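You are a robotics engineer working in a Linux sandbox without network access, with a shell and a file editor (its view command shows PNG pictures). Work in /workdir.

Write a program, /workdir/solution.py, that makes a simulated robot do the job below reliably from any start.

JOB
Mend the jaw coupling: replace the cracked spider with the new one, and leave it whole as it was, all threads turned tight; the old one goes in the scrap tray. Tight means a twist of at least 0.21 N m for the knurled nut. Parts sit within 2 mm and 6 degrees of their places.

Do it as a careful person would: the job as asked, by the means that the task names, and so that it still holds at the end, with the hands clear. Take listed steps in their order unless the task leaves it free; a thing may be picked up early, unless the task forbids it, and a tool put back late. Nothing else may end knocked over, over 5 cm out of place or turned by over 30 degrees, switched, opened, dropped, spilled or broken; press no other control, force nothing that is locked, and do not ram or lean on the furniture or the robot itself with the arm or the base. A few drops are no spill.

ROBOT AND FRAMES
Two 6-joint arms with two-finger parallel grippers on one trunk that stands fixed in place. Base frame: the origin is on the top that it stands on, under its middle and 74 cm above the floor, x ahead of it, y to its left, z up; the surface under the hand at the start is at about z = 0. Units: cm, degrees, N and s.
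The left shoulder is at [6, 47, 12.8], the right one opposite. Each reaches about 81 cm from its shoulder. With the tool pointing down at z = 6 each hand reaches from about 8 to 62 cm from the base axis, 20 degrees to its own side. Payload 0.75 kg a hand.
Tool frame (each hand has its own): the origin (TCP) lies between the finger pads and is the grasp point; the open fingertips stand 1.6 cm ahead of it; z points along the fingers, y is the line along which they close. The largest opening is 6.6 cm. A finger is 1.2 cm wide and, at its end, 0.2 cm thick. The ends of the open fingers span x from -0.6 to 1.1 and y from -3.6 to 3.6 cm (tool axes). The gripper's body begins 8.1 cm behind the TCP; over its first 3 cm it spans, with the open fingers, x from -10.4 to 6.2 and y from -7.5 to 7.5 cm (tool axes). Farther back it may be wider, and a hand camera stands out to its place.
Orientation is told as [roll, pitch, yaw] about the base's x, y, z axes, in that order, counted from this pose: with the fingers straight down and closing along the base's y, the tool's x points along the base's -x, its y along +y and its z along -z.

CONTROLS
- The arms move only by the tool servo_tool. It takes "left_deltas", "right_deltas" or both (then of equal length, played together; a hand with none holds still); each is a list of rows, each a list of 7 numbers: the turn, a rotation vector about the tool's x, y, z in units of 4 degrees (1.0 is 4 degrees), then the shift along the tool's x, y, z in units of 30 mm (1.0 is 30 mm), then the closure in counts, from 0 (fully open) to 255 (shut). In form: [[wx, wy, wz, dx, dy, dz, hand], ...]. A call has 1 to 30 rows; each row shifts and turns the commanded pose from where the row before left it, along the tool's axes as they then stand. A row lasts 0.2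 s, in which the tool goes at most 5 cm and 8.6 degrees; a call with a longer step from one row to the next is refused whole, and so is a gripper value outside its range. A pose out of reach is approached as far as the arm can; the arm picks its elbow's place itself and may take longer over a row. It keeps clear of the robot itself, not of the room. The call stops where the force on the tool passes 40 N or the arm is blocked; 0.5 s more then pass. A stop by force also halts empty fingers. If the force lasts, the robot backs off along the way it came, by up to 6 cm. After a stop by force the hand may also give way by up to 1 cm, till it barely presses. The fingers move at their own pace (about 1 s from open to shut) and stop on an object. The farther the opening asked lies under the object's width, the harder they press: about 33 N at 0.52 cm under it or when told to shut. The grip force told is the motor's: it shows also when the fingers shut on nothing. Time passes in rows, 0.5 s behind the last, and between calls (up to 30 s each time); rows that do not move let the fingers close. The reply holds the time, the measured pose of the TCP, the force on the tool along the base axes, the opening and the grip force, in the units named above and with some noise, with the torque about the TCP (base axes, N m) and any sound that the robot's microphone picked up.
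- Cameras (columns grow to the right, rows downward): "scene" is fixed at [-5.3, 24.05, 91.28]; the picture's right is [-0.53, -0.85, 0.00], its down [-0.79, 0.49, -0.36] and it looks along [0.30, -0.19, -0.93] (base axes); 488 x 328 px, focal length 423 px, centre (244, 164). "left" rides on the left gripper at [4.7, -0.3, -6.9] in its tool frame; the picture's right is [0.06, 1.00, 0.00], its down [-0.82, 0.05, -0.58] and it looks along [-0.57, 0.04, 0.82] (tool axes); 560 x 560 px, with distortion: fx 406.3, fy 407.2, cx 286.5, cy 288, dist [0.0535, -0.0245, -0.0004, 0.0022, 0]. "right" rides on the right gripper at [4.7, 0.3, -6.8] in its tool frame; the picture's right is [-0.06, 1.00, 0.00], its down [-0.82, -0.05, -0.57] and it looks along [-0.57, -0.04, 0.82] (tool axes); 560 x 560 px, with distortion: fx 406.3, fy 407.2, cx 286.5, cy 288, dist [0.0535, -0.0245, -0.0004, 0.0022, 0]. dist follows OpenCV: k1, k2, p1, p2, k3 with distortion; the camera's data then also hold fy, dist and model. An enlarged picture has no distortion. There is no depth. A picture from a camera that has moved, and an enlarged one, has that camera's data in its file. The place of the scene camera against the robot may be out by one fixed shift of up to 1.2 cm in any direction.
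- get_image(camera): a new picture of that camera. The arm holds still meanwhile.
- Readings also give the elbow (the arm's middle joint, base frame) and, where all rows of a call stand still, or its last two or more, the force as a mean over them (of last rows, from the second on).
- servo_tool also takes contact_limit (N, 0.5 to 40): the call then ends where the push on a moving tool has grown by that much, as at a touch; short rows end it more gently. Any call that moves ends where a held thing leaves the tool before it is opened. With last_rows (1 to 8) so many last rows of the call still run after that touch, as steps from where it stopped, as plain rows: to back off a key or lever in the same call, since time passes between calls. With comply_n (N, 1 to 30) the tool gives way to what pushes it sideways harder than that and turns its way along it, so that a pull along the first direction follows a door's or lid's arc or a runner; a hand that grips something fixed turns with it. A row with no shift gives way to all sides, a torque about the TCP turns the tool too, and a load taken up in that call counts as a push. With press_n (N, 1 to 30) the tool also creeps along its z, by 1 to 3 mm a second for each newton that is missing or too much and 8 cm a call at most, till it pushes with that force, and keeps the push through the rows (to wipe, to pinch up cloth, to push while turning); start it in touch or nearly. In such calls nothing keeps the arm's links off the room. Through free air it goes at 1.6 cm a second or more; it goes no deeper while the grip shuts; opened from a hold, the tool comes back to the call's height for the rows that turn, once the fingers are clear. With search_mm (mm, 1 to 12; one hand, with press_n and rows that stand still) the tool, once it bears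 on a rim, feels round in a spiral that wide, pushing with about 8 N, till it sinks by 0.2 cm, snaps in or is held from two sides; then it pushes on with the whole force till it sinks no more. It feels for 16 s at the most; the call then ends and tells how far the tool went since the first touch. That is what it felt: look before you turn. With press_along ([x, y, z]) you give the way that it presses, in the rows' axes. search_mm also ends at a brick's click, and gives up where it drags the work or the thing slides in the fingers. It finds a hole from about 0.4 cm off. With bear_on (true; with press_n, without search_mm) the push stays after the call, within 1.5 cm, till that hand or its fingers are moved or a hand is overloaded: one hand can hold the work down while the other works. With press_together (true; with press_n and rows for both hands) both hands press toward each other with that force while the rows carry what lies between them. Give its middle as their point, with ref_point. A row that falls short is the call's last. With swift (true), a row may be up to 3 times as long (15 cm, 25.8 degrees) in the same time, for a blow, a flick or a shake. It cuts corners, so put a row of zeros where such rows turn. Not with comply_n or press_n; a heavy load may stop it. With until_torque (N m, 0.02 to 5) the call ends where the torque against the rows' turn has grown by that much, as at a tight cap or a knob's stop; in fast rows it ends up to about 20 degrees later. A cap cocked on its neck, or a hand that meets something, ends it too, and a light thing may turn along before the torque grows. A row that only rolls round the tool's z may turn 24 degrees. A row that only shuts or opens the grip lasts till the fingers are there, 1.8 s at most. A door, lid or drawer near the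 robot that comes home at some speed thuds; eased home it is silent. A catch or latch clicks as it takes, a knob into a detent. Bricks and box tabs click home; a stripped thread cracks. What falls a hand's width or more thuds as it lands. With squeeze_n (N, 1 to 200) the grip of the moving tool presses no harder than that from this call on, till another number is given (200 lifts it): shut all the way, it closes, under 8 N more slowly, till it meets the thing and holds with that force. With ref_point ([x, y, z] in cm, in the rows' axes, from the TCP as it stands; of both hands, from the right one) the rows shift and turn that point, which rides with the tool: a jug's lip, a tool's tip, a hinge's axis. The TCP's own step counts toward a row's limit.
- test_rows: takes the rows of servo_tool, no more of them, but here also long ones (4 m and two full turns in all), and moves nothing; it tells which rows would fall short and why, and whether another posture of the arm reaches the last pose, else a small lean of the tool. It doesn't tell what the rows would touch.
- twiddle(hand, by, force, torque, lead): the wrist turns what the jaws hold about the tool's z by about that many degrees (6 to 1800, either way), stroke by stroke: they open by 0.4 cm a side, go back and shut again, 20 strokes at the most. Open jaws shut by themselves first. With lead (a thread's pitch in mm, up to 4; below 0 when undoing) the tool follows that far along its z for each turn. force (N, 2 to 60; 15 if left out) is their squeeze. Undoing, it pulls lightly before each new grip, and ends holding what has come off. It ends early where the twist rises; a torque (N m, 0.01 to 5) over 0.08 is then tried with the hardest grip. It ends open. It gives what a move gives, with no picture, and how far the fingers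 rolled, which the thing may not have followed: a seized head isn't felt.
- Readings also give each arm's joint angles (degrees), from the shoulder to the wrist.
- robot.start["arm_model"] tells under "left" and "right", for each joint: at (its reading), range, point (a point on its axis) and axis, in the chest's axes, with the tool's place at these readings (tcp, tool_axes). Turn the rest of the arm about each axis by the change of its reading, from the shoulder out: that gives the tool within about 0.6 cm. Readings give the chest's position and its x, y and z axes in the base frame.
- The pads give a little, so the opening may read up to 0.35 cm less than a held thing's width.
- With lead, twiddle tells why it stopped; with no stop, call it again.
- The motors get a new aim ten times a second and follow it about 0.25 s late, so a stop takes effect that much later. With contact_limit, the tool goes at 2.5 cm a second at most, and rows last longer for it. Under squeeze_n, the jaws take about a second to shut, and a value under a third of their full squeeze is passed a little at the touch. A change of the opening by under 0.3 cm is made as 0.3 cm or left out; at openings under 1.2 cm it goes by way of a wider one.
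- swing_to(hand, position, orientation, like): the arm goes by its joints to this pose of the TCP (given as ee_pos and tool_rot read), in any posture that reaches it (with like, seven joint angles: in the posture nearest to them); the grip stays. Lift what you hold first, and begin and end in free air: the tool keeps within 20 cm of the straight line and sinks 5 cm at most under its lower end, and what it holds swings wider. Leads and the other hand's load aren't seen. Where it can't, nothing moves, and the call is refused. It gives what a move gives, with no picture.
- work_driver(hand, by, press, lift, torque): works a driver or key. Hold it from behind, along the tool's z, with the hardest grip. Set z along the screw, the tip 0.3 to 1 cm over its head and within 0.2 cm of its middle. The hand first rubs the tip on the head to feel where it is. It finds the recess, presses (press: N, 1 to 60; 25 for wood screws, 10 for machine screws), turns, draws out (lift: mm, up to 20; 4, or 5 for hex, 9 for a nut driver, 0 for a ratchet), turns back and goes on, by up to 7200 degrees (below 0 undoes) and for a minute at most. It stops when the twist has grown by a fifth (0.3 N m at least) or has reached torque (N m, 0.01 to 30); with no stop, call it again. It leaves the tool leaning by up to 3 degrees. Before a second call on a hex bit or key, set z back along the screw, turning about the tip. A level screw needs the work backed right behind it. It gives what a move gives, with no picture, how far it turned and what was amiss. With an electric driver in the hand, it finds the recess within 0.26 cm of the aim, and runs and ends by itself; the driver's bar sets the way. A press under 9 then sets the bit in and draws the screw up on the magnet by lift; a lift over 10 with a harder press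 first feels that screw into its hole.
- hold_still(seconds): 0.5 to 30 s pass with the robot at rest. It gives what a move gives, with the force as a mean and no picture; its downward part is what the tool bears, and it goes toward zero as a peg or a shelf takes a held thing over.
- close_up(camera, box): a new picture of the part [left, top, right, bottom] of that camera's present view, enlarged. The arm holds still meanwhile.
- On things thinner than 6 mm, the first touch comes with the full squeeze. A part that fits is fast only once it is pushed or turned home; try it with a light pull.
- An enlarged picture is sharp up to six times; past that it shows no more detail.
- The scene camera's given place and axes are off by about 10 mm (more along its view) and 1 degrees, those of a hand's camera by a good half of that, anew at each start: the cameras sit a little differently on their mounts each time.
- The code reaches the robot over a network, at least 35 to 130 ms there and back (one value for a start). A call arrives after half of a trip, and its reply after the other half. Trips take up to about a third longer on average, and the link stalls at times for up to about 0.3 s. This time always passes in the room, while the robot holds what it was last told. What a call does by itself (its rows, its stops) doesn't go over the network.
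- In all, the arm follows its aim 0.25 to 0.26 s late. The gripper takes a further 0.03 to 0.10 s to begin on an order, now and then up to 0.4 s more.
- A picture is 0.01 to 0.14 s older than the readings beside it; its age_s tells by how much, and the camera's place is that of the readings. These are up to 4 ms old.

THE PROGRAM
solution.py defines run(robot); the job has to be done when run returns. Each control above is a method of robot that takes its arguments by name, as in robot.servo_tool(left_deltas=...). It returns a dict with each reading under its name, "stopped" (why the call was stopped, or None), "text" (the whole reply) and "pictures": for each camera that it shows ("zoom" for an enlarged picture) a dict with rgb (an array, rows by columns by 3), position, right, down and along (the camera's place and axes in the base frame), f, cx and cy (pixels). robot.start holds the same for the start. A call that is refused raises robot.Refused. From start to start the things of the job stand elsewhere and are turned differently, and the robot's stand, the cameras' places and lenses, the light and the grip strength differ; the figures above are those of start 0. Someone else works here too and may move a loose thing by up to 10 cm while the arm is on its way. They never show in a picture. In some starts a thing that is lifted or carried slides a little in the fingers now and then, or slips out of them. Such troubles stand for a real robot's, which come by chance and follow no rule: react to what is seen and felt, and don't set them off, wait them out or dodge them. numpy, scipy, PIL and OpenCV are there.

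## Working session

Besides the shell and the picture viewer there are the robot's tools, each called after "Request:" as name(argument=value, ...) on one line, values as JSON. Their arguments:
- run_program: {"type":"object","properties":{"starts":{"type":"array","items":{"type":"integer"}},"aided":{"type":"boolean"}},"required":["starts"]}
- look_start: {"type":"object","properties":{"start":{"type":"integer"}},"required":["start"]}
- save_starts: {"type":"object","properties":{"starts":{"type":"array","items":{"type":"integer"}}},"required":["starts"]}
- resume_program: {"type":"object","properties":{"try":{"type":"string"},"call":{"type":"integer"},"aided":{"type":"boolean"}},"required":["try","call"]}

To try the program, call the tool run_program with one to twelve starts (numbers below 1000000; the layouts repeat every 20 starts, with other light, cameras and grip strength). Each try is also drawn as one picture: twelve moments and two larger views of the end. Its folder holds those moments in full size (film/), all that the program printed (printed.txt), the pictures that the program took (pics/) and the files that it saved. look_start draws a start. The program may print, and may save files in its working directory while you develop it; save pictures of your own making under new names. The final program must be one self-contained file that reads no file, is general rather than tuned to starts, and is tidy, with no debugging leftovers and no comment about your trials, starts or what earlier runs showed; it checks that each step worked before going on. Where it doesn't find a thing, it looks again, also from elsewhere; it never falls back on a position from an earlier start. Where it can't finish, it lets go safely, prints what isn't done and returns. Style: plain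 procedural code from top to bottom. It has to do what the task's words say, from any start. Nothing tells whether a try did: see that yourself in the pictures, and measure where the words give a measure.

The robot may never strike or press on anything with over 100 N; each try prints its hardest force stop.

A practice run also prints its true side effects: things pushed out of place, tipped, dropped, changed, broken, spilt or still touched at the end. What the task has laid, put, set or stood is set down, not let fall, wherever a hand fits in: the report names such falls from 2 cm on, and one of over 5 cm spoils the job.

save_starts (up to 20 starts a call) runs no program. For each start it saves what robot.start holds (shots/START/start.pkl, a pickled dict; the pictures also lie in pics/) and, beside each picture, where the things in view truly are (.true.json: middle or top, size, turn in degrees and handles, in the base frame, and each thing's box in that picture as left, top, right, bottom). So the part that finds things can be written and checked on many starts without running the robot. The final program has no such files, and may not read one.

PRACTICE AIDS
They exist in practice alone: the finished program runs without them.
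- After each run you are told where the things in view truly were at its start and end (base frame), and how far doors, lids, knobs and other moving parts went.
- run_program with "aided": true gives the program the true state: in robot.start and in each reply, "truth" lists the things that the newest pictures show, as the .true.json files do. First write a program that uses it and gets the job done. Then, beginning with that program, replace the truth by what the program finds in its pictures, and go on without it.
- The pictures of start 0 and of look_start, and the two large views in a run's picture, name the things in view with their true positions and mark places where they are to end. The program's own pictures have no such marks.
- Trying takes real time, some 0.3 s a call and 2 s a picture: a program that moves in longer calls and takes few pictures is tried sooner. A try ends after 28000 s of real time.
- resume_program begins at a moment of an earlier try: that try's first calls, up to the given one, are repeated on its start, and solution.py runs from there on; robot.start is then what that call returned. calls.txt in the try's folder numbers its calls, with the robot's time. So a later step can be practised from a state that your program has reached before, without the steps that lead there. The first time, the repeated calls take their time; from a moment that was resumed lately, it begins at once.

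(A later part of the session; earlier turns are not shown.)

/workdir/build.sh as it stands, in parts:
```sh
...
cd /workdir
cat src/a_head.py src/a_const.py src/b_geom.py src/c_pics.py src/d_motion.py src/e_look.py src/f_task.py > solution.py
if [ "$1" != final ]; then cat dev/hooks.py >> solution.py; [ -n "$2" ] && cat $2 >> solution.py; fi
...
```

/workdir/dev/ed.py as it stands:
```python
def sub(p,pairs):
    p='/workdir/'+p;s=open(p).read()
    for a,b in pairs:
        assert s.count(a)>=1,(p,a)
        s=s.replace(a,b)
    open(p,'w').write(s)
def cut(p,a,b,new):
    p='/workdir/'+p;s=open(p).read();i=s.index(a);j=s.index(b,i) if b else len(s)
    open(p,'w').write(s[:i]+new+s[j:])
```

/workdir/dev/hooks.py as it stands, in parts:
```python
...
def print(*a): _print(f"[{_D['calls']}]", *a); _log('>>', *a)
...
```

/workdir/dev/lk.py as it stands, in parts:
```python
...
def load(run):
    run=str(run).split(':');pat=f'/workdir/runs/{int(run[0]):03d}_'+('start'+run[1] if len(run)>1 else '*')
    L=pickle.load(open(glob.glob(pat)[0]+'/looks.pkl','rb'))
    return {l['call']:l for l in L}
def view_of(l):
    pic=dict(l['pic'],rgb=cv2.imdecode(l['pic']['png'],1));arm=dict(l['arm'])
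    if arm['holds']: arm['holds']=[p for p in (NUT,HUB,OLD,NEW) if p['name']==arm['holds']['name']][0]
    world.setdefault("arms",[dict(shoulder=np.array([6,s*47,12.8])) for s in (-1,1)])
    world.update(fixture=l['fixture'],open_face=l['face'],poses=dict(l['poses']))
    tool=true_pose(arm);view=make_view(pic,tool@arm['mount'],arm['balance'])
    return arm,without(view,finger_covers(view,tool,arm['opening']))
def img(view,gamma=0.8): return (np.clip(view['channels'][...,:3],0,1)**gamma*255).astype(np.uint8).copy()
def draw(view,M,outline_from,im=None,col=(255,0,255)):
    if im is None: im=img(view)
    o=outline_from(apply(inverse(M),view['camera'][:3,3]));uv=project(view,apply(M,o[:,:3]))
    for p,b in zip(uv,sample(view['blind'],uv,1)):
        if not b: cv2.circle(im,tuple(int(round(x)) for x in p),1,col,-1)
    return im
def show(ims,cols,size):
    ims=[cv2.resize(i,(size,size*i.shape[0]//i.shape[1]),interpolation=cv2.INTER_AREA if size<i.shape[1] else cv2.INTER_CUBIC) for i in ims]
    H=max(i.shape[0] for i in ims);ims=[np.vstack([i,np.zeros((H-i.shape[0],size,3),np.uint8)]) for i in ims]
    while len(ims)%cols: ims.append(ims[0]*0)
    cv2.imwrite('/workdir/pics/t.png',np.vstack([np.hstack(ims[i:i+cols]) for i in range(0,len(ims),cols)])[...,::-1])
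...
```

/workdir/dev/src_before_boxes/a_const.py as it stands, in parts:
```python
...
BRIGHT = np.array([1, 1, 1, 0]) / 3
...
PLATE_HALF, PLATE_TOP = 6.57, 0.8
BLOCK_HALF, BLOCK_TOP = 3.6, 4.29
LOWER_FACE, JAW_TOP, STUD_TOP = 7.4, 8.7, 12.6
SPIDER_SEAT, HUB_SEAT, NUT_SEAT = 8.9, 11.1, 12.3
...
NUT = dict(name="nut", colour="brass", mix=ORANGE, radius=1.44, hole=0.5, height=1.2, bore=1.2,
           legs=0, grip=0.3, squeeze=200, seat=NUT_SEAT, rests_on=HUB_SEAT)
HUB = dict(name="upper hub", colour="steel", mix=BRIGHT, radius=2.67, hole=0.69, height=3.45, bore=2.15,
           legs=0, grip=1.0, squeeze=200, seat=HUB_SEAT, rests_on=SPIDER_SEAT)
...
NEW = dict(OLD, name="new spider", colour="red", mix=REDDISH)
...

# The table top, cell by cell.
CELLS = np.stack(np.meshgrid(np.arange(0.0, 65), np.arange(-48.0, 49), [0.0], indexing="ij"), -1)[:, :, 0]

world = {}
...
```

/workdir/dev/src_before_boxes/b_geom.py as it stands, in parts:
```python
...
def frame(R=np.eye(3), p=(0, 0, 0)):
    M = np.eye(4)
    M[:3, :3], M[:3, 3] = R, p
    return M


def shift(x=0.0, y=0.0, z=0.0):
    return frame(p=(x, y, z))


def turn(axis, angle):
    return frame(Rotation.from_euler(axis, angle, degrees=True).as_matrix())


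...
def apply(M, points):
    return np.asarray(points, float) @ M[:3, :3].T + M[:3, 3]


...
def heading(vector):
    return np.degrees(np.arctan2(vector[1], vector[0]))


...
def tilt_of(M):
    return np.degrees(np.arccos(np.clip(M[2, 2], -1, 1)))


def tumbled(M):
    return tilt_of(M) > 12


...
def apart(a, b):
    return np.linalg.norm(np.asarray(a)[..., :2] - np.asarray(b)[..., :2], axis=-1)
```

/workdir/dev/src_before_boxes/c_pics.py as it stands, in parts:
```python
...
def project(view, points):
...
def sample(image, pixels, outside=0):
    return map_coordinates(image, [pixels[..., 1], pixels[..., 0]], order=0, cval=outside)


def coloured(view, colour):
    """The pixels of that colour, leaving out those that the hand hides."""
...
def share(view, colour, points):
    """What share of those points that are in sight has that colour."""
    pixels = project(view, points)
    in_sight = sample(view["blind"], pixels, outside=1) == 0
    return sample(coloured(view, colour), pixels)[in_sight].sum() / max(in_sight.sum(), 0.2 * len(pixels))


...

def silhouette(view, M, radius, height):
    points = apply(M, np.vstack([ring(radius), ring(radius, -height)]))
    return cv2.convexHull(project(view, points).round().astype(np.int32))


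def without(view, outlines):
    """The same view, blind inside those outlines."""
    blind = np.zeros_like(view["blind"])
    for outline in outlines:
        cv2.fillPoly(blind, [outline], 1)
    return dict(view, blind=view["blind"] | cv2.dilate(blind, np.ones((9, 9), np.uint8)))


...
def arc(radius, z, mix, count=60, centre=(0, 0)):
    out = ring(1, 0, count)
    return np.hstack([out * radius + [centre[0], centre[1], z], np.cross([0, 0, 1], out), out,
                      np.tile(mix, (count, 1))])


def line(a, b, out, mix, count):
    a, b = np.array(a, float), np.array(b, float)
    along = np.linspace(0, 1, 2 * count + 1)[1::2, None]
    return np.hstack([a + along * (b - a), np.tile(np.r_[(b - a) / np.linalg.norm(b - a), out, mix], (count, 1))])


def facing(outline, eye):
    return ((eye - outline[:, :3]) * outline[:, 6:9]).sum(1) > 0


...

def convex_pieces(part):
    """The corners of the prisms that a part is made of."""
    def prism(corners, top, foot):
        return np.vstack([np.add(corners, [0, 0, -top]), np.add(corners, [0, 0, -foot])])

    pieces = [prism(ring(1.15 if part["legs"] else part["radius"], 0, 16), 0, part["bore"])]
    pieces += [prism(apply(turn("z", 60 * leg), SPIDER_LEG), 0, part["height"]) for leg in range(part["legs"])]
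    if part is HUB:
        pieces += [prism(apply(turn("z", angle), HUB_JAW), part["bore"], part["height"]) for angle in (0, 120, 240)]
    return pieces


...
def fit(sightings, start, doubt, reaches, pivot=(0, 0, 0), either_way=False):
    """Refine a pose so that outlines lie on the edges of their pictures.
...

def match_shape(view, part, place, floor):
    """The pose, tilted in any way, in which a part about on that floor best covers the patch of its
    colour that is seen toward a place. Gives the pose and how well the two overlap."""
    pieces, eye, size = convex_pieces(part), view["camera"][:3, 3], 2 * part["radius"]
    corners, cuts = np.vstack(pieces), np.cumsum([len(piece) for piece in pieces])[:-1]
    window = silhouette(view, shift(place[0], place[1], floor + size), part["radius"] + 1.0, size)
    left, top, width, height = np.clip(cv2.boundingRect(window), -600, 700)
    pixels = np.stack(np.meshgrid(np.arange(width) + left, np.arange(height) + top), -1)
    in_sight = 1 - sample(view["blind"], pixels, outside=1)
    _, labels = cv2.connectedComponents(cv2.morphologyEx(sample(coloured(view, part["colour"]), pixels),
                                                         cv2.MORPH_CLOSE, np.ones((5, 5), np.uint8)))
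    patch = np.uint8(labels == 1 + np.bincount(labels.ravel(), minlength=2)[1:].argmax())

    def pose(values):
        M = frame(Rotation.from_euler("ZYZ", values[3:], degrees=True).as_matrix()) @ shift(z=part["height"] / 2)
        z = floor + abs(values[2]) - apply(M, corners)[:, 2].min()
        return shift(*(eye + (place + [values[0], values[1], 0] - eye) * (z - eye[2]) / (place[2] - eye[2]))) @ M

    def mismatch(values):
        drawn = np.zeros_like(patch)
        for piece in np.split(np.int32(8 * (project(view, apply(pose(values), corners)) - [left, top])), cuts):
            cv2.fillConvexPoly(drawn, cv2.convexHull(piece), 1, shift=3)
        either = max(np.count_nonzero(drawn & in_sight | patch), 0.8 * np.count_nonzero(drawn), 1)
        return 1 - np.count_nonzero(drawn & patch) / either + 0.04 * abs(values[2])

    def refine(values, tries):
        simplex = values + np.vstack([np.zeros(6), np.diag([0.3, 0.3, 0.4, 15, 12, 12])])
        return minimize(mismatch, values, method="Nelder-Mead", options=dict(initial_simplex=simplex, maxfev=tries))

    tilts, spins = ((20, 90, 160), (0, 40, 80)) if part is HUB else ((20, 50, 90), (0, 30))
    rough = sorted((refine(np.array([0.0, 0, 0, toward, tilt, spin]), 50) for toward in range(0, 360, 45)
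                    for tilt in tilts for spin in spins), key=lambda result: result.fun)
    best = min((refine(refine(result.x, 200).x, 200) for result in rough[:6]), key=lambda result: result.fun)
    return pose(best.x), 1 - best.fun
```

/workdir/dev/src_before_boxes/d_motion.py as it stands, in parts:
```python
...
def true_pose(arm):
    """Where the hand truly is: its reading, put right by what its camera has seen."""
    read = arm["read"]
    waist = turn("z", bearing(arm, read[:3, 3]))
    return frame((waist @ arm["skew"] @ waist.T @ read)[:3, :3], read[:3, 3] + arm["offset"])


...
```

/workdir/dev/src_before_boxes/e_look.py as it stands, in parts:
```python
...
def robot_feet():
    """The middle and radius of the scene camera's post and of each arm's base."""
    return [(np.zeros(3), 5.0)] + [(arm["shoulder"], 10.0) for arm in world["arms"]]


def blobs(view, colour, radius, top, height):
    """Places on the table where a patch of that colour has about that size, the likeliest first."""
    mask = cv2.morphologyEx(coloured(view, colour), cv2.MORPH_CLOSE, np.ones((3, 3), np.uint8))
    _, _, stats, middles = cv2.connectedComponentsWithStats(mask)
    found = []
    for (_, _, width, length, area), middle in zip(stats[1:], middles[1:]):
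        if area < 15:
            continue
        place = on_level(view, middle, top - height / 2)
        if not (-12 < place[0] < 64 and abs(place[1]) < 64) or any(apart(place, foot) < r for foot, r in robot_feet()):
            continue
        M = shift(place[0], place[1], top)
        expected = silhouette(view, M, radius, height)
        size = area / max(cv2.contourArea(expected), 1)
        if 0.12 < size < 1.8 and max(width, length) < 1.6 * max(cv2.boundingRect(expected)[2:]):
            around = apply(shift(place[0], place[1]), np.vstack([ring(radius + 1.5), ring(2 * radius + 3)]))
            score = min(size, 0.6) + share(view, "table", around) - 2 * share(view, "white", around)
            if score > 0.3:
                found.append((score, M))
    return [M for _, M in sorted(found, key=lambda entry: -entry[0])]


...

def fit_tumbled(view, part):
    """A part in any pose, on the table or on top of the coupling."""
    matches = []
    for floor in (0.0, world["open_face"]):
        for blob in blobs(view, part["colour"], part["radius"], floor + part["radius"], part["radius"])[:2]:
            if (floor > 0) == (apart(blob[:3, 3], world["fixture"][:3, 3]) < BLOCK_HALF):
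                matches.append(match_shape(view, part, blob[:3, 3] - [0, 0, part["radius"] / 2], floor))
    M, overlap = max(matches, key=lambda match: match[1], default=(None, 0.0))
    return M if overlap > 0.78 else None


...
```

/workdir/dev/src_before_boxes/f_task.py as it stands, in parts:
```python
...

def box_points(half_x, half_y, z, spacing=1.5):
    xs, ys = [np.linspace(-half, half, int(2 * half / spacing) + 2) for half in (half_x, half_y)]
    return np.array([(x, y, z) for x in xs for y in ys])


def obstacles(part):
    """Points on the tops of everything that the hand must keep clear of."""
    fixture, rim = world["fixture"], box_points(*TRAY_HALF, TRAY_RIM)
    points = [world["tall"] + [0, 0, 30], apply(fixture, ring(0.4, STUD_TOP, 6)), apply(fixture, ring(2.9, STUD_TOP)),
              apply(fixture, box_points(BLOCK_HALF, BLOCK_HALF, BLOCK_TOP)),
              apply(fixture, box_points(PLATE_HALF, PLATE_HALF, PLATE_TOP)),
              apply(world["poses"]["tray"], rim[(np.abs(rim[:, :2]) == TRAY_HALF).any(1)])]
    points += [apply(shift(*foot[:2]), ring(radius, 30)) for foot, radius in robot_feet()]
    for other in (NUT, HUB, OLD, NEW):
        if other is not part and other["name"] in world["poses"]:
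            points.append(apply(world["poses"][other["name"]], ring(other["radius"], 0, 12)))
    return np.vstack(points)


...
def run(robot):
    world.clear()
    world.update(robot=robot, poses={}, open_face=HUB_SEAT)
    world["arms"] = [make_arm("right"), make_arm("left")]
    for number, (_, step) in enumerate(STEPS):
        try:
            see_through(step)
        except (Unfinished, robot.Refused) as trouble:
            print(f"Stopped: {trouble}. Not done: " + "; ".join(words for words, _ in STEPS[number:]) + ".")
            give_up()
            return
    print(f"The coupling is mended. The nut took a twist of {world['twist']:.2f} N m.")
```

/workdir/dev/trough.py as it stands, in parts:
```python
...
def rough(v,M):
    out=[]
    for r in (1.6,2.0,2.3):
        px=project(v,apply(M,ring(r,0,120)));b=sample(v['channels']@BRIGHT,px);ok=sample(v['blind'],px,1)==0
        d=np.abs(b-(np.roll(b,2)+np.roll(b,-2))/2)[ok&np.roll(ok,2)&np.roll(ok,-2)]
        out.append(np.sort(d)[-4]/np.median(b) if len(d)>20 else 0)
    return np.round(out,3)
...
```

```bash
cd /workdir && cat > /tmp/e1.py <<'E'
exec(open('/workdir/dev/ed.py').read())
sub('src/c_pics.py',[
('''    colour that is seen toward a place. Gives the pose and how well the two overlap."""''',
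 '''    colour that is seen toward a place. Gives the pose and how well the two overlap.
    A flat face of metal may mirror another colour, so it counts for less."""'''),
('''        drawn = np.zeros_like(patch)
        for piece in np.split(np.int32(8 * (project(view, apply(pose(values), corners)) - [left, top])), cuts):
            cv2.fillConvexPoly(drawn, cv2.convexHull(piece), 1, shift=3)
        either = max(np.count_nonzero(drawn & in_sight | patch), 0.8 * np.count_nonzero(drawn), 1)
        return 1 - np.count_nonzero(drawn & patch) / either + 0.04 * abs(values[2])
''','''        M, drawn = pose(values), np.zeros(patch.shape, np.float32)
        shapes = np.split(np.int32(8 * (project(view, apply(M, corners)) - [left, top])), cuts)
        for shape in shapes:
            cv2.fillConvexPoly(drawn, cv2.convexHull(shape), 1.0, shift=3)
        if not part["legs"]:
            top_face, foot_face = np.split(shapes[0], 2)
            cv2.fillConvexPoly(drawn, top_face if (eye - M[:3, 3]) @ M[:3, 2] > 0 else foot_face, 0.3, shift=3)
        either = max(patch.sum() + drawn[in_sight & ~patch].sum(), 0.8 * drawn.sum(), 1)
        return 1 - np.count_nonzero(drawn[patch]) / either + 0.04 * abs(values[2])
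'''),
('''    in_sight = 1 - sample(view["blind"], pixels, outside=1)
    _, labels''','''    in_sight = sample(view["blind"], pixels, outside=1) == 0
    _, labels'''),
('''patch = np.uint8(labels == 1 + np.bincount(labels.ravel(), minlength=2)[1:].argmax())''','''patch = labels == 1 + np.bincount(labels.ravel(), minlength=2)[1:].argmax()'''),
('''def silhouette(view''','''def box_points(half_x, half_y, z, spacing=0.8):
    xs, ys = [np.linspace(-half, half, int(2 * half / spacing) + 2) for half in (half_x, half_y)]
    return np.array([(x, y, z) for x in xs for y in ys])


def silhouette(view'''),
])
cut('src/f_task.py','def box_points(','def obstacles(','')
sub('src/e_look.py',[
('''def blobs(view''','''def is_table(view, place):
    """Tells whether the table is what the view shows toward a place, and not the robot or something tall."""
    sight = np.linspace(place, view["camera"][:3, 3], 80)
    return (-12 < place[0] < 64 and abs(place[1]) < 64 and all(apart(place, foot) > r for foot, r in robot_feet())
            and apart(sight[sight[:, 2] < TALL, None], world["tall"]).min(initial=9) > 1.0)


def beside_fixture(view, part):
    """The view, blind to as much of the fixture as could be taken for that part."""
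    fixture, height = world["fixture"], world["open_face"] + 1.0
    covers = [silhouette(view, fixture @ shift(z=height), 3.2, height - BLOCK_TOP),
              silhouette(view, fixture @ shift(z=STUD_TOP), 0.9, STUD_TOP - BLOCK_TOP)]
    if part is HUB:
        plate = apply(fixture, box_points(PLATE_HALF + 0.4, PLATE_HALF + 0.4, PLATE_TOP, 5.0))
        covers.append(cv2.convexHull(project(view, plate).round().astype(np.int32)))
    return without(view, covers)


def blobs(view'''),
('''        if not (-12 < place[0] < 64 and abs(place[1]) < 64) or any(apart(place, foot) < r for foot, r in robot_feet()):
''','''        if not is_table(view, place):
'''),
('''def fit_tumbled(view, part):''','''def fit_tumbled(whole_view, part):'''),
('''    for floor in (0.0, world["open_face"]):
''','''    for floor, view in ((0.0, beside_fixture(whole_view, part)), (world["open_face"], whole_view)):
'''),
])
sub('src/a_const.py',[('''# The table top, cell by cell.
''','''# The table top, cell by cell, and how high a thing on it is taken to be whose height is not known.
TALL = 28.0
''')])
sub('src/f_task.py',[('poses={}, open_face=HUB_SEAT)','poses={}, open_face=HUB_SEAT, tall=np.zeros((0, 3)), tried=[])')])
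E
python /tmp/e1.py && cat > dev/ttumb.py <<'E'
exec(open('/workdir/dev/lk.py').read().split("if __name__")[0])
import os
from multiprocessing import Pool
name=sys.argv[1];part={'nut':NUT,'new':NEW,'hub':HUB}[name];key={'nut':'knurled nut','new':'new spider','hub':'upper coupling hub'}[name]
_m=match_shape;Q=[]
def match_shape(*a):
    r=_m(*a);Q.append(r);return r
def job(d):
    L=pickle.load(open(d+'/looks.pkl','rb'));ck=sorted(glob.glob(d+'/ckpt_*.pkl'),key=os.path.getmtime)
    w=pickle.load(open(ck[-1],'rb'));out=[]
    for l in L:
        if l.get('part',l.get('dropped'))!=part['name']: continue
        t=[t for t in l['truth'] or [] if t['name']==key];t=t[0] if t else None
        if t and l.get('result') is not None and not tumbled(l['result']) and (t['tilt']<12 or t['tilt']>168): continue
        arm,v=view_of(l);world['tall']=w['tall'];Q.clear();M=fit_tumbled(v,part)
        if not Q and not (t and 12<t['tilt']<168 and apart(true_pose(arm)[:3,3],t['centre'])<7): continue
        M,q=max(Q,key=lambda r:r[1],default=(None,0))
        e=None if M is None or t is None else (apply(M,[0,0,-part['height']/2])-t['centre']).round(1)
        out.append(f"{d[-11:]} {l['call']} q {q:.2f} tilt {M is not None and round(tilt_of(M))} true {t and t['tilt']} err {e} dist {t and apart(true_pose(arm)[:3,3],t['centre']).round(0)}")
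    return out
for o in Pool(8).map(job,[d for r in sys.argv[2:] for d in sorted(glob.glob(f'/workdir/runs/{int(r):03d}_*'))]):
    for s in o: print(s)
E
nproc; time python dev/ttumb.py hub 21 22
```

```text
2
/021_start0 270 q 0.96 tilt 175 true 180 err [0.6 1.  0.3] dist 0.0
/021_start0 272 q 0.96 tilt 174 true 180 err [0.4 1.  0.3] dist 0.0
/021_start0 275 q 0.96 tilt 173 true 180 err [0.6 0.7 0.4] dist 0.0
/021_start1 250 q 0.60 tilt 26 true 180 err [-17.5 -21.6   9.9] dist 27.0
/021_start1 252 q 0.58 tilt 171 true 180 err [-19.4 -21.7   9.3] dist 26.0
/021_start1 258 q 0.46 tilt 64 true 180 err [-27.   -0.7   0.8] dist 36.0
/021_start1 282 q 0.51 tilt 170 true 180 err [-24.9  -6.1   0.5] dist 27.0
/021_start1 320 q 0.61 tilt 164 true 180 err [-26.   -3.7   0.7] dist 28.0
021_start17 305 q 0.84 tilt 76 true 180 err [267.9  71.2  75.3] dist 276.0
021_start17 318 q 0.67 tilt 125 true None err None dist None
021_start17 329 q 0.70 tilt 112 true None err None dist None
021_start17 334 q 0.79 tilt 132 true None err None dist None
/021_start2 287 q 0.86 tilt 169 true 90 err [ 0.3  0.7 -0.5] dist 0.0
/021_start2 289 q 0.84 tilt 96 true 90 err [-0.1  0.9  0.1] dist 0.0
/021_start2 292 q 0.86 tilt 85 true 90 err [0.  0.4 0.1] dist 0.0
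/021_start4 333 q 0.95 tilt 173 true 180 err [-0.1 -0.3  0.4] dist 0.0
/021_start4 335 q 0.95 tilt 173 true 180 err [ 0.  -0.2  0.4] dist 0.0
/021_start4 338 q 0.97 tilt 174 true 180 err [-0.2 -0.1  0.3] dist 0.0
/021_start6 286 q 0.96 tilt 12 true 180 err [ 0.2 -0.5  0.4] dist 1.0
/021_start6 289 q 0.95 tilt 14 true 180 err [ 0.3 -0.5  0.5] dist 0.0
/021_start6 292 q 0.96 tilt 13 true 180 err [ 0.3 -0.5  0.6] dist 0.0
/021_start9 192 q 0.61 tilt 47 true None err None dist None
/021_start9 194 q 0.79 tilt 32 true None err None dist None
/021_start9 201 q 0.83 tilt 33 true None err None dist None
/022_start0 380 q 0.61 tilt 134 true None err None dist None
/022_start0 384 q 0.68 tilt 47 true None err None dist None
/022_start0 390 q 0.61 tilt 46 true None err None dist None
/022_start0 421 q 0.97 tilt 8 true None err None dist None
/022_start0 425 q 0.98 tilt 7 true None err None dist None
/022_start0 428 q 0.96 tilt 11 true None err None dist None
/022_start0 438 q 0.93 tilt 14 true None err None dist None
/022_start1 221 q 0.94 tilt 131 true None err None dist None
/022_start1 231 q 0.83 tilt 27 true None err None dist None
/022_start1 247 q 0.94 tilt 125 true None err None dist None
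/022_start1 255 q 0.83 tilt 29 true None err None dist None
/022_start1 288 q 0.97 tilt 8 true None err None dist None
/022_start1 292 q 0.97 tilt 8 true None err None dist None
/022_start1 295 q 0.95 tilt 14 true None err None dist None
/022_start1 302 q 0.92 tilt 18 true None err None dist None
022_start10 467 q 0.94 tilt 161 true 54 err [-0.9 -1.2  0. ] dist 3.0
022_start10 469 q 0.91 tilt 19 true 54 err [-1.9 -0.9 -0.2] dist 2.0
022_start10 473 q 0.89 tilt 21 true 54 err [-2.  -0.3 -0. ] dist 2.0
022_start10 475 q 0.00 tilt False true 54 err None dist 3.0
022_start10 480 q 0.94 tilt 18 true 54 err [-1.  -1.1 -0.1] dist 6.0
022_start10 483 q 0.92 tilt 16 true 54 err [-1.8 -1.  -0.2] dist 2.0
022_start10 487 q 0.89 tilt 25 true 54 err [-2.1 -0.3 -0. ] dist 2.0
022_start10 490 q 0.89 tilt 22 true 54 err [-2.  -0.6  0.1] dist 3.0
022_start10 495 q 0.94 tilt 19 true 54 err [-1.  -1.1 -0.1] dist 6.0
022_start10 498 q 0.91 tilt 18 true 54 err [-2.  -0.8 -0.2] dist 2.0
022_start10 502 q 0.00 tilt False true 54 err None dist 2.0
022_start10 509 q 0.93 tilt 161 true 54 err [-0.9 -1.2 -0. ] dist 3.0
022_start10 511 q 0.83 tilt 19 true 54 err [-1.8 -0.6 -0.1] dist 2.0
022_start10 519 q 0.37 tilt 161 true 54 err [13.2  6.1  0. ] dist 20.0
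022_start10 532 q 0.53 tilt 18 true 54 err [ 21.5 -10.5  11.8] dist 25.0
022_start10 541 q 0.66 tilt 123 true 54 err [ 32.5 -20.    0.7] dist 29.0
022_start10 547 q 0.97 tilt 60 true 54 err [  1.7 -14.2   0.1] dist 24.0
022_start10 553 q 0.92 tilt 150 true 54 err [21.3 -2.1  0.3] dist 23.0
/022_start3 470 q 0.46 tilt 144 true 90 err [-8.1 -9.4 -0.1] dist 9.0
/022_start3 481 q 0.80 tilt 168 true 90 err [ 1.   1.  -0.9] dist 3.0
/022_start3 495 q 0.59 tilt 161 true 90 err [ -4.6 -22.1   8.3] dist 23.0
/022_start3 499 q 0.76 tilt 170 true 90 err [ 1.4  1.4 -1. ] dist 2.0
/022_start3 505 q 0.77 tilt 161 true 90 err [ 1.4  1.2 -0.6] dist 2.0
/022_start3 533 q 0.86 tilt 120 true 90 err [-0.3  1.9  0.1] dist 10.0
/022_start3 543 q 0.81 tilt 170 true 90 err [ 1.2  0.8 -1. ] dist 2.0
/022_start6 358 q 0.96 tilt 177 true 180 err [ 0.8 -0.6  0.2] dist 2.0
/022_start6 361 q 0.96 tilt 174 true 180 err [ 0.4 -0.9  0.3] dist 2.0
/022_start6 364 q 0.96 tilt 174 true 180 err [ 0.5 -0.9  0.3] dist 1.0
/022_start6 399 q 0.88 tilt 87 true 90 err [ 0.6 -0.6 -0. ] dist 2.0
/022_start6 401 q 0.83 tilt 148 true 90 err [ 0.9 -0.1  0.2] dist 1.0
/022_start6 426 q 0.92 tilt 154 true 180 err [ 0.3 -0.6  1. ] dist 5.0
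/022_start6 429 q 0.96 tilt 175 true 180 err [-0.2 -0.2  0.3] dist 2.0
/022_start6 433 q 0.96 tilt 175 true 180 err [-0.2 -0.2  0.3] dist 1.0
/022_start6 463 q 0.87 tilt 168 true 90 err [ 0.7 -0.6 -0.5] dist 2.0
/022_start6 466 q 0.87 tilt 163 true 90 err [ 0.8 -0.4 -0.3] dist 2.0
/022_start6 485 q 1.00 tilt 5 true 0 err [ 0.5 -0.7  0.2] dist 6.0
/022_start7 589 q 0.93 tilt 134 true 0 err [ 7.5 -3.8 -6.3] dist 24.0
/022_start7 595 q 0.78 tilt 164 true 0 err [ 9.4 -1.7 -7. ] dist 24.0
/022_start7 598 q 0.78 tilt 165 true 0 err [ 9.2 -1.8 -7.1] dist 24.0
/022_start7 636 q 0.76 tilt 164 true 0 err [ 9.9 -1.7 -7. ] dist 26.0
/022_start9 456 q 0.94 tilt 130 true 90 err [ 23.7 -15.1   0.4] dist 15.0
/022_start9 470 q 0.73 tilt 140 true 90 err [0.3 0.1 0.3] dist 11.0
/022_start9 485 q 0.84 tilt 13 true 90 err [-0.1  0.6 -0.6] dist 1.0
/022_start9 490 q 0.72 tilt 141 true 90 err [0.  1.  0.3] dist 1.0
/022_start9 518 q 0.81 tilt 148 true 90 err [0.  0.8 0.1] dist 1.0
/022_start9 526 q 0.75 tilt 58 true 90 err [ 0.   1.2 -0.2] dist 21.0
/022_start9 535 q 0.84 tilt 14 true 90 err [-0.2  0.6 -0.5] dist 1.0
real	1m35.423s
user	3m5.701s
sys	0m0.818s
```

```bash
cd /workdir && cat > dev/ttumb2.py <<'E'
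exec(open('/workdir/dev/lk.py').read().split("if __name__")[0])
import os
from multiprocessing import Pool
def drum_outline(eye, part):
    radius, rims = part["radius"], [arc(part["radius"], z, BRIGHT) for z in (0, -part["bore"])]
    pieces = [rim[facing(rim, eye) | whole] for rim, whole in zip(rims, (eye[2] > 0, eye[2] < -part["bore"]))]
    for side in (1, -1):
        out = apply(turn("z", heading(eye) + side * np.degrees(np.arccos(radius / max(np.hypot(*eye[:2]), radius)))), [1, 0, 0])
        pieces.append(line(radius * out, radius * out - [0, 0, part["bore"]], out, BRIGHT, 10))
    return np.vstack(pieces)
src=open('/workdir/src/c_pics.py').read();src=src[src.index('def match_shape'):]
W=sys.argv[1]
src=src.replace('0.3, shift=3',W+', shift=3')
src=src[:src.index('    best = min(')]+'''
    out=[]
    for result in rough[:10]:
        r=refine(result.x, 200);M=pose(r.x)
        M2,q=fit([(view, lambda eye: drum_outline(eye, part))], M, (15,15,0.6), (14,14,8,8,4,3,2), (0,0,-part['bore']/2), True)
        out.append((M2,q,1-r.fun,M))
    Q.extend(out)
    return out[0][0],out[0][2]
'''
exec(src);Q=[]
part=HUB;key='upper coupling hub'
CASES={'021_start2':(287,289,292),'022_start10':(467,469,480,490,547,553),'022_start3':(481,499,505,533,543),'022_start6':(399,401,463,466),'022_start9':(456,470,485,490,518,535),'022_start1':(221,231,247),'022_start7':(589,)}
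def job(d):
    cs=CASES[d];d='/workdir/runs/'+d
    L=pickle.load(open(d+'/looks.pkl','rb'));ck=sorted(glob.glob(d+'/ckpt_*.pkl'),key=os.path.getmtime)
    w=pickle.load(open(ck[-1],'rb'));out=[]
    for l in L:
        if l['call'] not in cs: continue
        t=[t for t in l['truth'] or [] if t['name']==key];t=t[0] if t else None
        arm,v=view_of(l);world['tall']=w['tall'];Q.clear();M=fit_tumbled(v,part)
        if not Q: continue
        M,q,o,M0=max(Q,key=lambda r:r[1]+r[2])
        c=apply(M,[0,0,-part['height']/2]);e=None if t is None else (c-t['centre']).round(1)
        im=img(v);draw(v,M,lambda eye:drum_outline(eye,part),im)
        u=project(v,c)[0];h=int(406*4.5/np.linalg.norm(c-v['camera'][:3,3]));im=np.pad(im,((400,400),(400,400),(0,0)))[int(u[1])+400-h:int(u[1])+400+h,int(u[0])+400-h:int(u[0])+400+h]
        im=cv2.resize(im,(180,180),interpolation=cv2.INTER_AREA);cv2.putText(im,f"{d[-2:]} {l['call']}",(2,14),0,0.5,(0,255,0),1)
        out.append((f"{d[-11:]} {l['call']} q {q:.2f} o {o:.2f} tilt {round(tilt_of(M0))}>{round(tilt_of(M))} true {t and t['tilt']} err {e} head {heading(M[:3,2]):.0f}",im))
    return out
R=sum(Pool(2).map(job,list(CASES)),[])
for s,_ in R: print(s)
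show([i for _,i in R],7,180)
E
time python dev/ttumb2.py 0.8
```

```text
/021_start2 287 q 0.83 o 0.83 tilt 87>91 true 90 err [-0.2  0.6 -0.1] head -64
/021_start2 289 q 0.46 o 0.81 tilt 104>94 true 90 err [-0.3  0.8 -0.1] head -64
/021_start2 292 q 0.68 o 0.82 tilt 85>84 true 90 err [-0.2  0.1 -0.9] head -65
022_start10 467 q 0.43 o 0.91 tilt 162>164 true 54 err [-0.7 -1.3 -0.3] head -174
022_start10 469 q 0.53 o 0.85 tilt 170>165 true 54 err [-1.9 -0.8 -0.4] head -13
022_start10 480 q 0.77 o 0.94 tilt 54>55 true 54 err [-1.  -1.2  0. ] head 176
022_start10 490 q 0.49 o 0.82 tilt 159>153 true 54 err [-2.2 -0.2  0.1] head -44
022_start10 547 q 0.69 o 0.45 tilt 145>141 true 54 err [  4.4 -14.4   1.1] head 6
022_start10 553 q 0.00 o 0.76 tilt 84>84 true 54 err [21.8 -1.2  0.1] head 97
/022_start3 481 q 0.67 o 0.75 tilt 71>86 true 90 err [ 0.6  0.6 -0.3] head 50
/022_start3 499 q 0.58 o 0.66 tilt 97>94 true 90 err [1.  1.6 0.2] head -129
/022_start3 505 q 0.53 o 0.70 tilt 71>84 true 90 err [ 0.4  0.7 -0.3] head 51
/022_start3 533 q 0.52 o 0.51 tilt 91>112 true 90 err [0.8 4.2 0.6] head -152
/022_start3 543 q 0.85 o 0.73 tilt 80>89 true 90 err [ 0.3  0.5 -0.1] head 50
/022_start6 399 q 0.56 o 0.85 tilt 82>86 true 90 err [ 0.5 -0.5 -0.1] head 48
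/022_start6 401 q 0.55 o 0.75 tilt 70>90 true 90 err [ 0.4 -0.7  0.3] head 47
/022_start6 463 q 0.78 o 0.86 tilt 90>90 true 90 err [ 0.4 -0.6 -0. ] head 33
/022_start6 466 q 0.57 o 0.86 tilt 93>89 true 90 err [ 0.5 -0.6 -0. ] head 33
/022_start9 456 q 0.83 o 0.26 tilt 76>75 true 90 err [25.  -4.1  0.5] head 114
/022_start9 470 q 0.41 o 0.49 tilt 180>163 true 90 err [ 0.6 -1.5 -1.3] head -150
/022_start9 485 q 0.77 o 0.80 tilt 88>90 true 90 err [-0.3  0.2  0.2] head 66
/022_start9 490 q 0.43 o 0.65 tilt 126>101 true 90 err [-0.4 -0.7 -1. ] head 72
/022_start9 518 q 0.55 o 0.74 tilt 69>86 true 90 err [-0.3  0.6 -0.2] head 66
/022_start9 535 q 0.76 o 0.80 tilt 86>90 true 90 err [-0.3  0.2  0.2] head 66
/022_start1 221 q 0.46 o 0.63 tilt 31>43 true None err None head -131
/022_start1 231 q 0.32 o 0.65 tilt 32>33 true None err None head -67
/022_start1 247 q 0.30 o 0.65 tilt 131>127 true None err None head 122
/022_start7 589 q 0.67 o 0.70 tilt 66>61 true 0 err [ 8.2 -3.1 -6.3] head -6
real	0m37.177s
user	1m3.941s
sys	0m0.205s
```

View /workdir/pics/t.png

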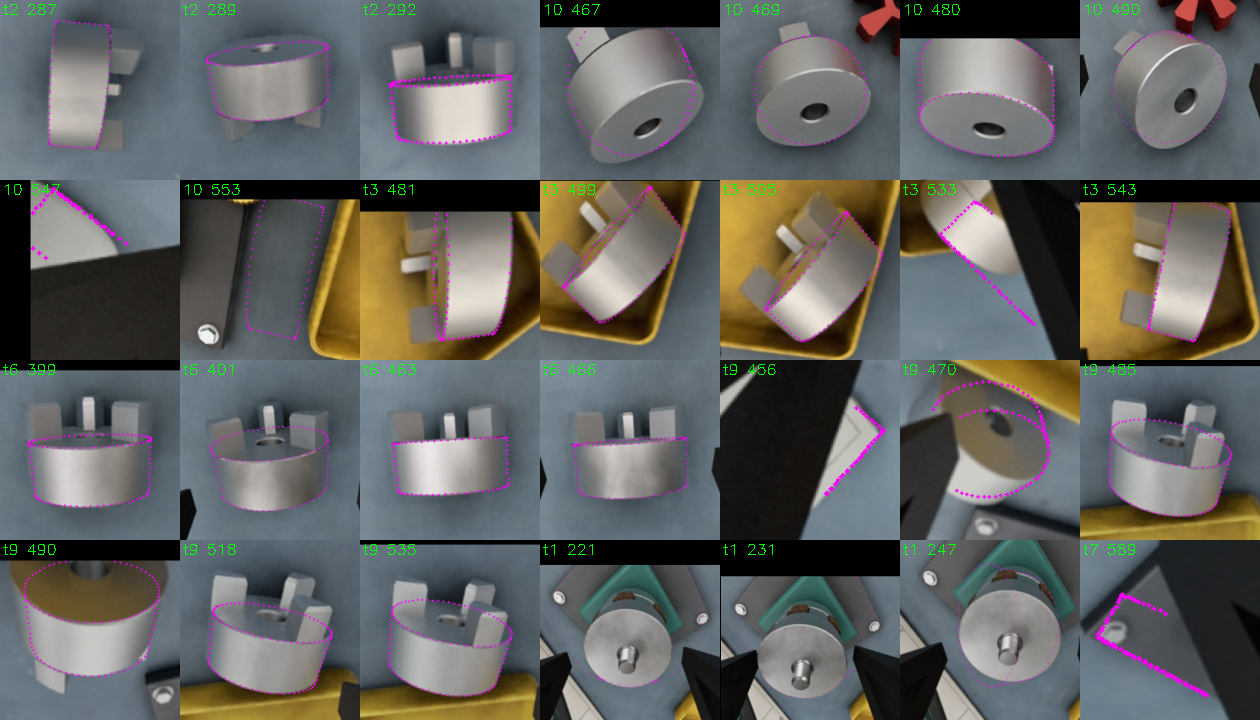

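```bash
cd /workdir && cat > /tmp/e2.py <<'E'
exec(open('/workdir/dev/ed.py').read())
cut('src/c_pics.py','\ndef match_shape(',None,'''def match_shape(view, part, place, floor):
    """The pose, tilted in any way, in which a part about on that floor best covers the patch of its
    colour that is seen toward a place. Metal mirrors other colours, so its edges are fitted too.
    Gives the pose and how well it matches."""
    pieces, eye, size = convex_pieces(part), view["camera"][:3, 3], 2 * part["radius"]
    corners, cuts = np.vstack(pieces), np.cumsum([len(piece) for piece in pieces])[:-1]
    window = silhouette(view, shift(place[0], place[1], floor + size), part["radius"] + 1.0, size)
    left, top, width, height = np.clip(cv2.boundingRect(window), -600, 700)
    pixels = np.stack(np.meshgrid(np.arange(width) + left, np.arange(height) + top), -1)
    in_sight = 1 - sample(view["blind"], pixels, outside=1)
    _, labels = cv2.connectedComponents(cv2.morphologyEx(sample(coloured(view, part["colour"]), pixels),
                                                         cv2.MORPH_CLOSE, np.ones((5, 5), np.uint8)))
    patch = np.uint8(labels == 1 + np.bincount(labels.ravel(), minlength=2)[1:].argmax())

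    def pose(values):
        M = frame(Rotation.from_euler("ZYZ", values[3:], degrees=True).as_matrix()) @ shift(z=part["height"] / 2)
        z = floor + abs(values[2]) - apply(M, corners)[:, 2].min()
        return shift(*(eye + (place + [values[0], values[1], 0] - eye) * (z - eye[2]) / (place[2] - eye[2]))) @ M

    def mismatch(values):
        drawn = np.zeros_like(patch)
        for piece in np.split(np.int32(8 * (project(view, apply(pose(values), corners)) - [left, top])), cuts):
            cv2.fillConvexPoly(drawn, cv2.convexHull(piece), 1, shift=3)
        either = max(np.count_nonzero(drawn & in_sight | patch), 0.8 * np.count_nonzero(drawn), 1)
        return 1 - np.count_nonzero(drawn & patch) / either + 0.04 * abs(values[2])

    def refine(values, tries):
        simplex = values + np.vstack([np.zeros(6), np.diag([0.3, 0.3, 0.4, 15, 12, 12])])
        return minimize(mismatch, values, method="Nelder-Mead", options=dict(initial_simplex=simplex, maxfev=tries))

    matches = []
    tilts, spins = ((20, 55, 90, 160), (0, 40, 80)) if part is HUB else ((20, 50, 90), (0, 30))
    for tilt in tilts:
        rough = [refine(np.array([0.0, 0, 0, toward, tilt, spin]), 40) for toward in range(0, 360, 45) for spin in spins]
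        for result in sorted(rough, key=lambda result: result.fun)[:3]:
            result = refine(result.x, 250)
            M, quality = pose(result.x), 0.45
            if not part["legs"]:
                M, quality = fit([(view, lambda eye: drum_outline(eye, part))], M, (15, 15, 0.6),
                                 (14, 14, 8, 8, 4, 3, 2), (0, 0, -part["bore"] / 2), either_way=True)
            matches.append((M, 0.72 - result.fun + 0.5 * quality))
    return max(matches, key=lambda match: match[1])
''')
sub('src/c_pics.py',[('''def convex_pieces(part):''','''def drum_outline(eye, part):
    """The edges of the round body of nut or hub, as they show from any side."""
    radius, pieces = part["radius"], []
    for z, open_to_eye in ((0, eye[2] > 0), (-part["bore"], eye[2] < -part["bore"])):
        rim = arc(radius, z, BRIGHT)
        pieces += [rim, arc(part["hole"], z, BRIGHT, 20)] if open_to_eye else [rim[facing(rim, eye)]]
    grazing = np.degrees(np.arccos(radius / max(np.hypot(eye[0], eye[1]), radius)))
    for side in (1, -1):
        out = turn("z", heading(eye) + side * grazing)[:3, 0]
        pieces.append(line(radius * out, radius * out - [0, 0, part["bore"]], out, BRIGHT, 10))
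    return np.vstack(pieces)


def convex_pieces(part):''')])
sub('src/e_look.py',[('''    M, overlap = max(matches, key=lambda match: match[1], default=(None, 0.0))
    return M if overlap > 0.78 else None''','''    M, score = max(matches, key=lambda match: match[1], default=(None, 0.0))
    return M if score > 0.68 else None''')])
s=open('/workdir/dev/ttumb2.py').read()
i=s.index('def drum_outline');j=s.index("part=HUB;key")
s=s[:i]+"_m=match_shape;Q=[]\ndef match_shape(*a):\n    r=_m(*a);Q.append(r);return r\n"+s[j:]
s=s.replace("M,q,o,M0=max(Q,key=lambda r:r[1]+r[2])","M,q=max(Q,key=lambda r:r[1]);M0=M;o=0")
open('/workdir/dev/ttumb2.py','w').write(s)
E
python /tmp/e2.py; time python dev/ttumb2.py; python dev/ttumb.py nut 21 22 | grep -v "true None"; python dev/ttumb.py new 21 22 | grep -v "true None" | awk 'NR%3==0'
```

```text
/021_start2 287 q 0.96 o 0.00 tilt 91>91 true 90 err [-0.2  0.6 -0.1] head -64
/021_start2 289 q 0.83 o 0.00 tilt 90>90 true 90 err [-0.2  0.6  0.1] head -64
/021_start2 292 q 0.86 o 0.00 tilt 88>88 true 90 err [-0.2  0.4 -0.3] head -65
022_start10 467 q 1.07 o 0.00 tilt 55>55 true 54 err [-0.8 -1.3  0.1] head 176
022_start10 469 q 0.95 o 0.00 tilt 52>52 true 54 err [-1.6 -0.7 -0.4] head 176
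022_start10 480 q 1.04 o 0.00 tilt 55>55 true 54 err [-1.  -1.2  0. ] head 176
022_start10 490 q 0.93 o 0.00 tilt 52>52 true 54 err [-1.8 -0.3 -0.4] head 177
022_start10 547 q 0.46 o 0.00 tilt 39>39 true 54 err [  5.1 -13.5   0.2] head -174
022_start10 553 q 0.65 o 0.00 tilt 82>82 true 54 err [21.5 -0.4 -0.1] head 102
/022_start3 481 q 0.81 o 0.00 tilt 89>89 true 90 err [ 0.5  0.5 -0.2] head 50
/022_start3 499 q 0.64 o 0.00 tilt 86>86 true 90 err [0.2 0.6 0.1] head 50
/022_start3 505 q 0.63 o 0.00 tilt 85>85 true 90 err [0.2 0.6 0.1] head 50
/022_start3 533 q 0.47 o 0.00 tilt 63>63 true 90 err [-0.4  3.7 -0.3] head 33
/022_start3 543 q 0.88 o 0.00 tilt 89>89 true 90 err [ 0.3  0.5 -0.1] head 50
/022_start6 399 q 0.88 o 0.00 tilt 91>91 true 90 err [ 0.4 -0.6  0. ] head 48
/022_start6 401 q 0.83 o 0.00 tilt 90>90 true 90 err [ 0.4 -0.7  0.3] head 47
/022_start6 463 q 0.95 o 0.00 tilt 91>91 true 90 err [ 0.4 -0.7  0.1] head 34
/022_start6 466 q 0.83 o 0.00 tilt 87>87 true 90 err [ 0.6 -0.5 -0.2] head 34
/022_start9 456 q 0.64 o 0.00 tilt 127>127 true 90 err [ 22.8 -14.7   0.8] head 175
/022_start9 470 q 0.39 o 0.00 tilt 76>76 true 90 err [0.8 0.3 0.4] head 6
/022_start9 485 q 0.90 o 0.00 tilt 90>90 true 90 err [-0.3  0.2  0.2] head 66
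/022_start9 490 q 0.54 o 0.00 tilt 106>106 true 90 err [-0.5 -1.4 -1.4] head 73
/022_start9 518 q 0.75 o 0.00 tilt 88>88 true 90 err [-0.3  0.4  0.1] head 66
/022_start9 535 q 0.88 o 0.00 tilt 90>90 true 90 err [-0.3  0.2  0.2] head 67
/022_start1 221 q 0.47 o 0.00 tilt 33>33 true None err None head -54
/022_start1 231 q 0.46 o 0.00 tilt 36>36 true None err None head -70
/022_start1 247 q 0.68 o 0.00 tilt 128>128 true None err None head 164
/022_start7 589 q 0.78 o 0.00 tilt 59>59 true 0 err [ 8.4 -3.  -6.4] head -4
/021_start1 151 q 1.11 tilt 86 true 90 err [-0.1  1.3 -1.5] dist 0.0
/021_start1 153 q 1.03 tilt 91 true 90 err [-0.5  0.9 -1.4] dist 0.0
/021_start1 155 q 1.04 tilt 91 true 90 err [-0.4  0.9 -0.3] dist 0.0
021_start10 196 q 0.98 tilt 13 true 180 err [-0.4 -1.5 -0.3] dist 0.0
021_start10 199 q 0.98 tilt 13 true 180 err [-0.2 -1.4 -0.2] dist 0.0
021_start10 201 q 0.98 tilt 13 true 180 err [-0.4 -1.4 -0.3] dist 0.0
/021_start2 188 q 1.02 tilt 12 true 0 err [-0.3  0.7 -0.3] dist 0.0
/021_start2 190 q 1.01 tilt 12 true 0 err [-0.6  0.7 -0.2] dist 0.0
/021_start2 192 q 1.00 tilt 10 true 0 err [-0.4  0.5 -0.2] dist 0.0
/021_start6 187 q 1.04 tilt 84 true 90 err [ 0.9 -0.2 -0.9] dist 0.0
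/021_start6 189 q 0.88 tilt 100 true 90 err [ 0.3 -0.  -0.5] dist 0.0
/021_start6 192 q 1.04 tilt 91 true 90 err [ 0.7 -0.6 -0.5] dist 0.0
/021_start7 211 q 0.96 tilt 18 true 180 err [ 1.  -1.6 -0. ] dist 0.0
/021_start7 213 q 0.58 tilt 81 true 180 err [ -3.5  -0.5 -10. ] dist 0.0
/021_start7 216 q 0.94 tilt 22 true 180 err [ 1.1 -1.8 -0.1] dist 0.0
/021_start9 159 q 1.00 tilt 97 true 90 err [ 0.1  0.8 -0.6] dist 0.0
/021_start9 161 q 0.00 tilt False true 90 err None dist 0.0
/021_start9 164 q 1.10 tilt 91 true 90 err [-0.3  0.4 -0.7] dist 0.0
/022_start7 276 q 0.91 tilt 10 true 180 err [ 2.  -1.4  0.6] dist 1.0
/022_start7 280 q 0.85 tilt 5 true 180 err [ 1.8 -1.4  0.6] dist 2.0
/022_start7 311 q 1.12 tilt 91 true 90 err [ 0.7 -1.5 -1. ] dist 4.0
/022_start7 315 q 0.81 tilt 103 true 90 err [ 0.9 -1.  -0.6] dist 2.0
/022_start7 318 q 0.99 tilt 90 true 90 err [ 0.8 -1.6  0.1] dist 2.0
/022_start9 226 q 1.01 tilt 14 true 180 err [-0.5  0.1 -0.3] dist 1.0
/022_start9 230 q 1.00 tilt 5 true 180 err [-0.4  0.2 -0.3] dist 1.0
/022_start9 259 q 1.08 tilt 91 true 90 err [-0.2  0.4 -0.5] dist 1.0
/022_start9 262 q 1.09 tilt 89 true 90 err [-0.1  0.5 -0.9] dist 1.0
/021_start0 230 q 0.89 tilt 50 true 130 err [-0.1  0.5 -0.4] dist 0.0
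/021_start1 219 q 0.83 tilt 1 true 0 err [-0.6  0.4  0. ] dist 0.0
021_start10 241 q 0.72 tilt 12 true 17 err [-0.7 -1.4 -0.2] dist 0.0
021_start17 270 q 0.87 tilt 47 true 135 err [ 0.1 -0.8 -0. ] dist 0.0
/021_start4 300 q 0.72 tilt 165 true 158 err [-0.1 -0.4 -0.2] dist 0.0
/021_start5 289 q 0.91 tilt 90 true 90 err [ 0.4  0.7 -0. ] dist 0.0
/021_start6 246 q 0.71 tilt 23 true 158 err [ 0.5 -0.6  0. ] dist 0.0
/021_start7 302 q 0.92 tilt 89 true 90 err [ 0.7 -1.8 -0. ] dist 0.0
/021_start8 256 q 0.89 tilt 89 true 90 err [ 0.7 -1.  -0. ] dist 3.0
/022_start4 317 q 0.83 tilt 75 true 90 err [-0.   0.3  0.1] dist 1.0
/022_start7 432 q 0.90 tilt 95 true 90 err [4.2 0.7 0.1] dist 8.0
/022_start7 454 q 0.91 tilt 95 true 90 err [4.  0.6 0.1] dist 7.0
/022_start7 482 q 0.92 tilt 86 true 90 err [3.8 0.5 0.1] dist 6.0
/022_start7 514 q 0.93 tilt 93 true 90 err [3.6 0.4 0.1] dist 7.0
/022_start7 539 q 0.93 tilt 87 true 90 err [3.5 0.4 0.1] dist 8.0
/022_start7 568 q 0.93 tilt 93 true 90 err [3.6 0.5 0.1] dist 9.0
real	0m21.204s
user	0m39.762s
sys	0m0.223s
```

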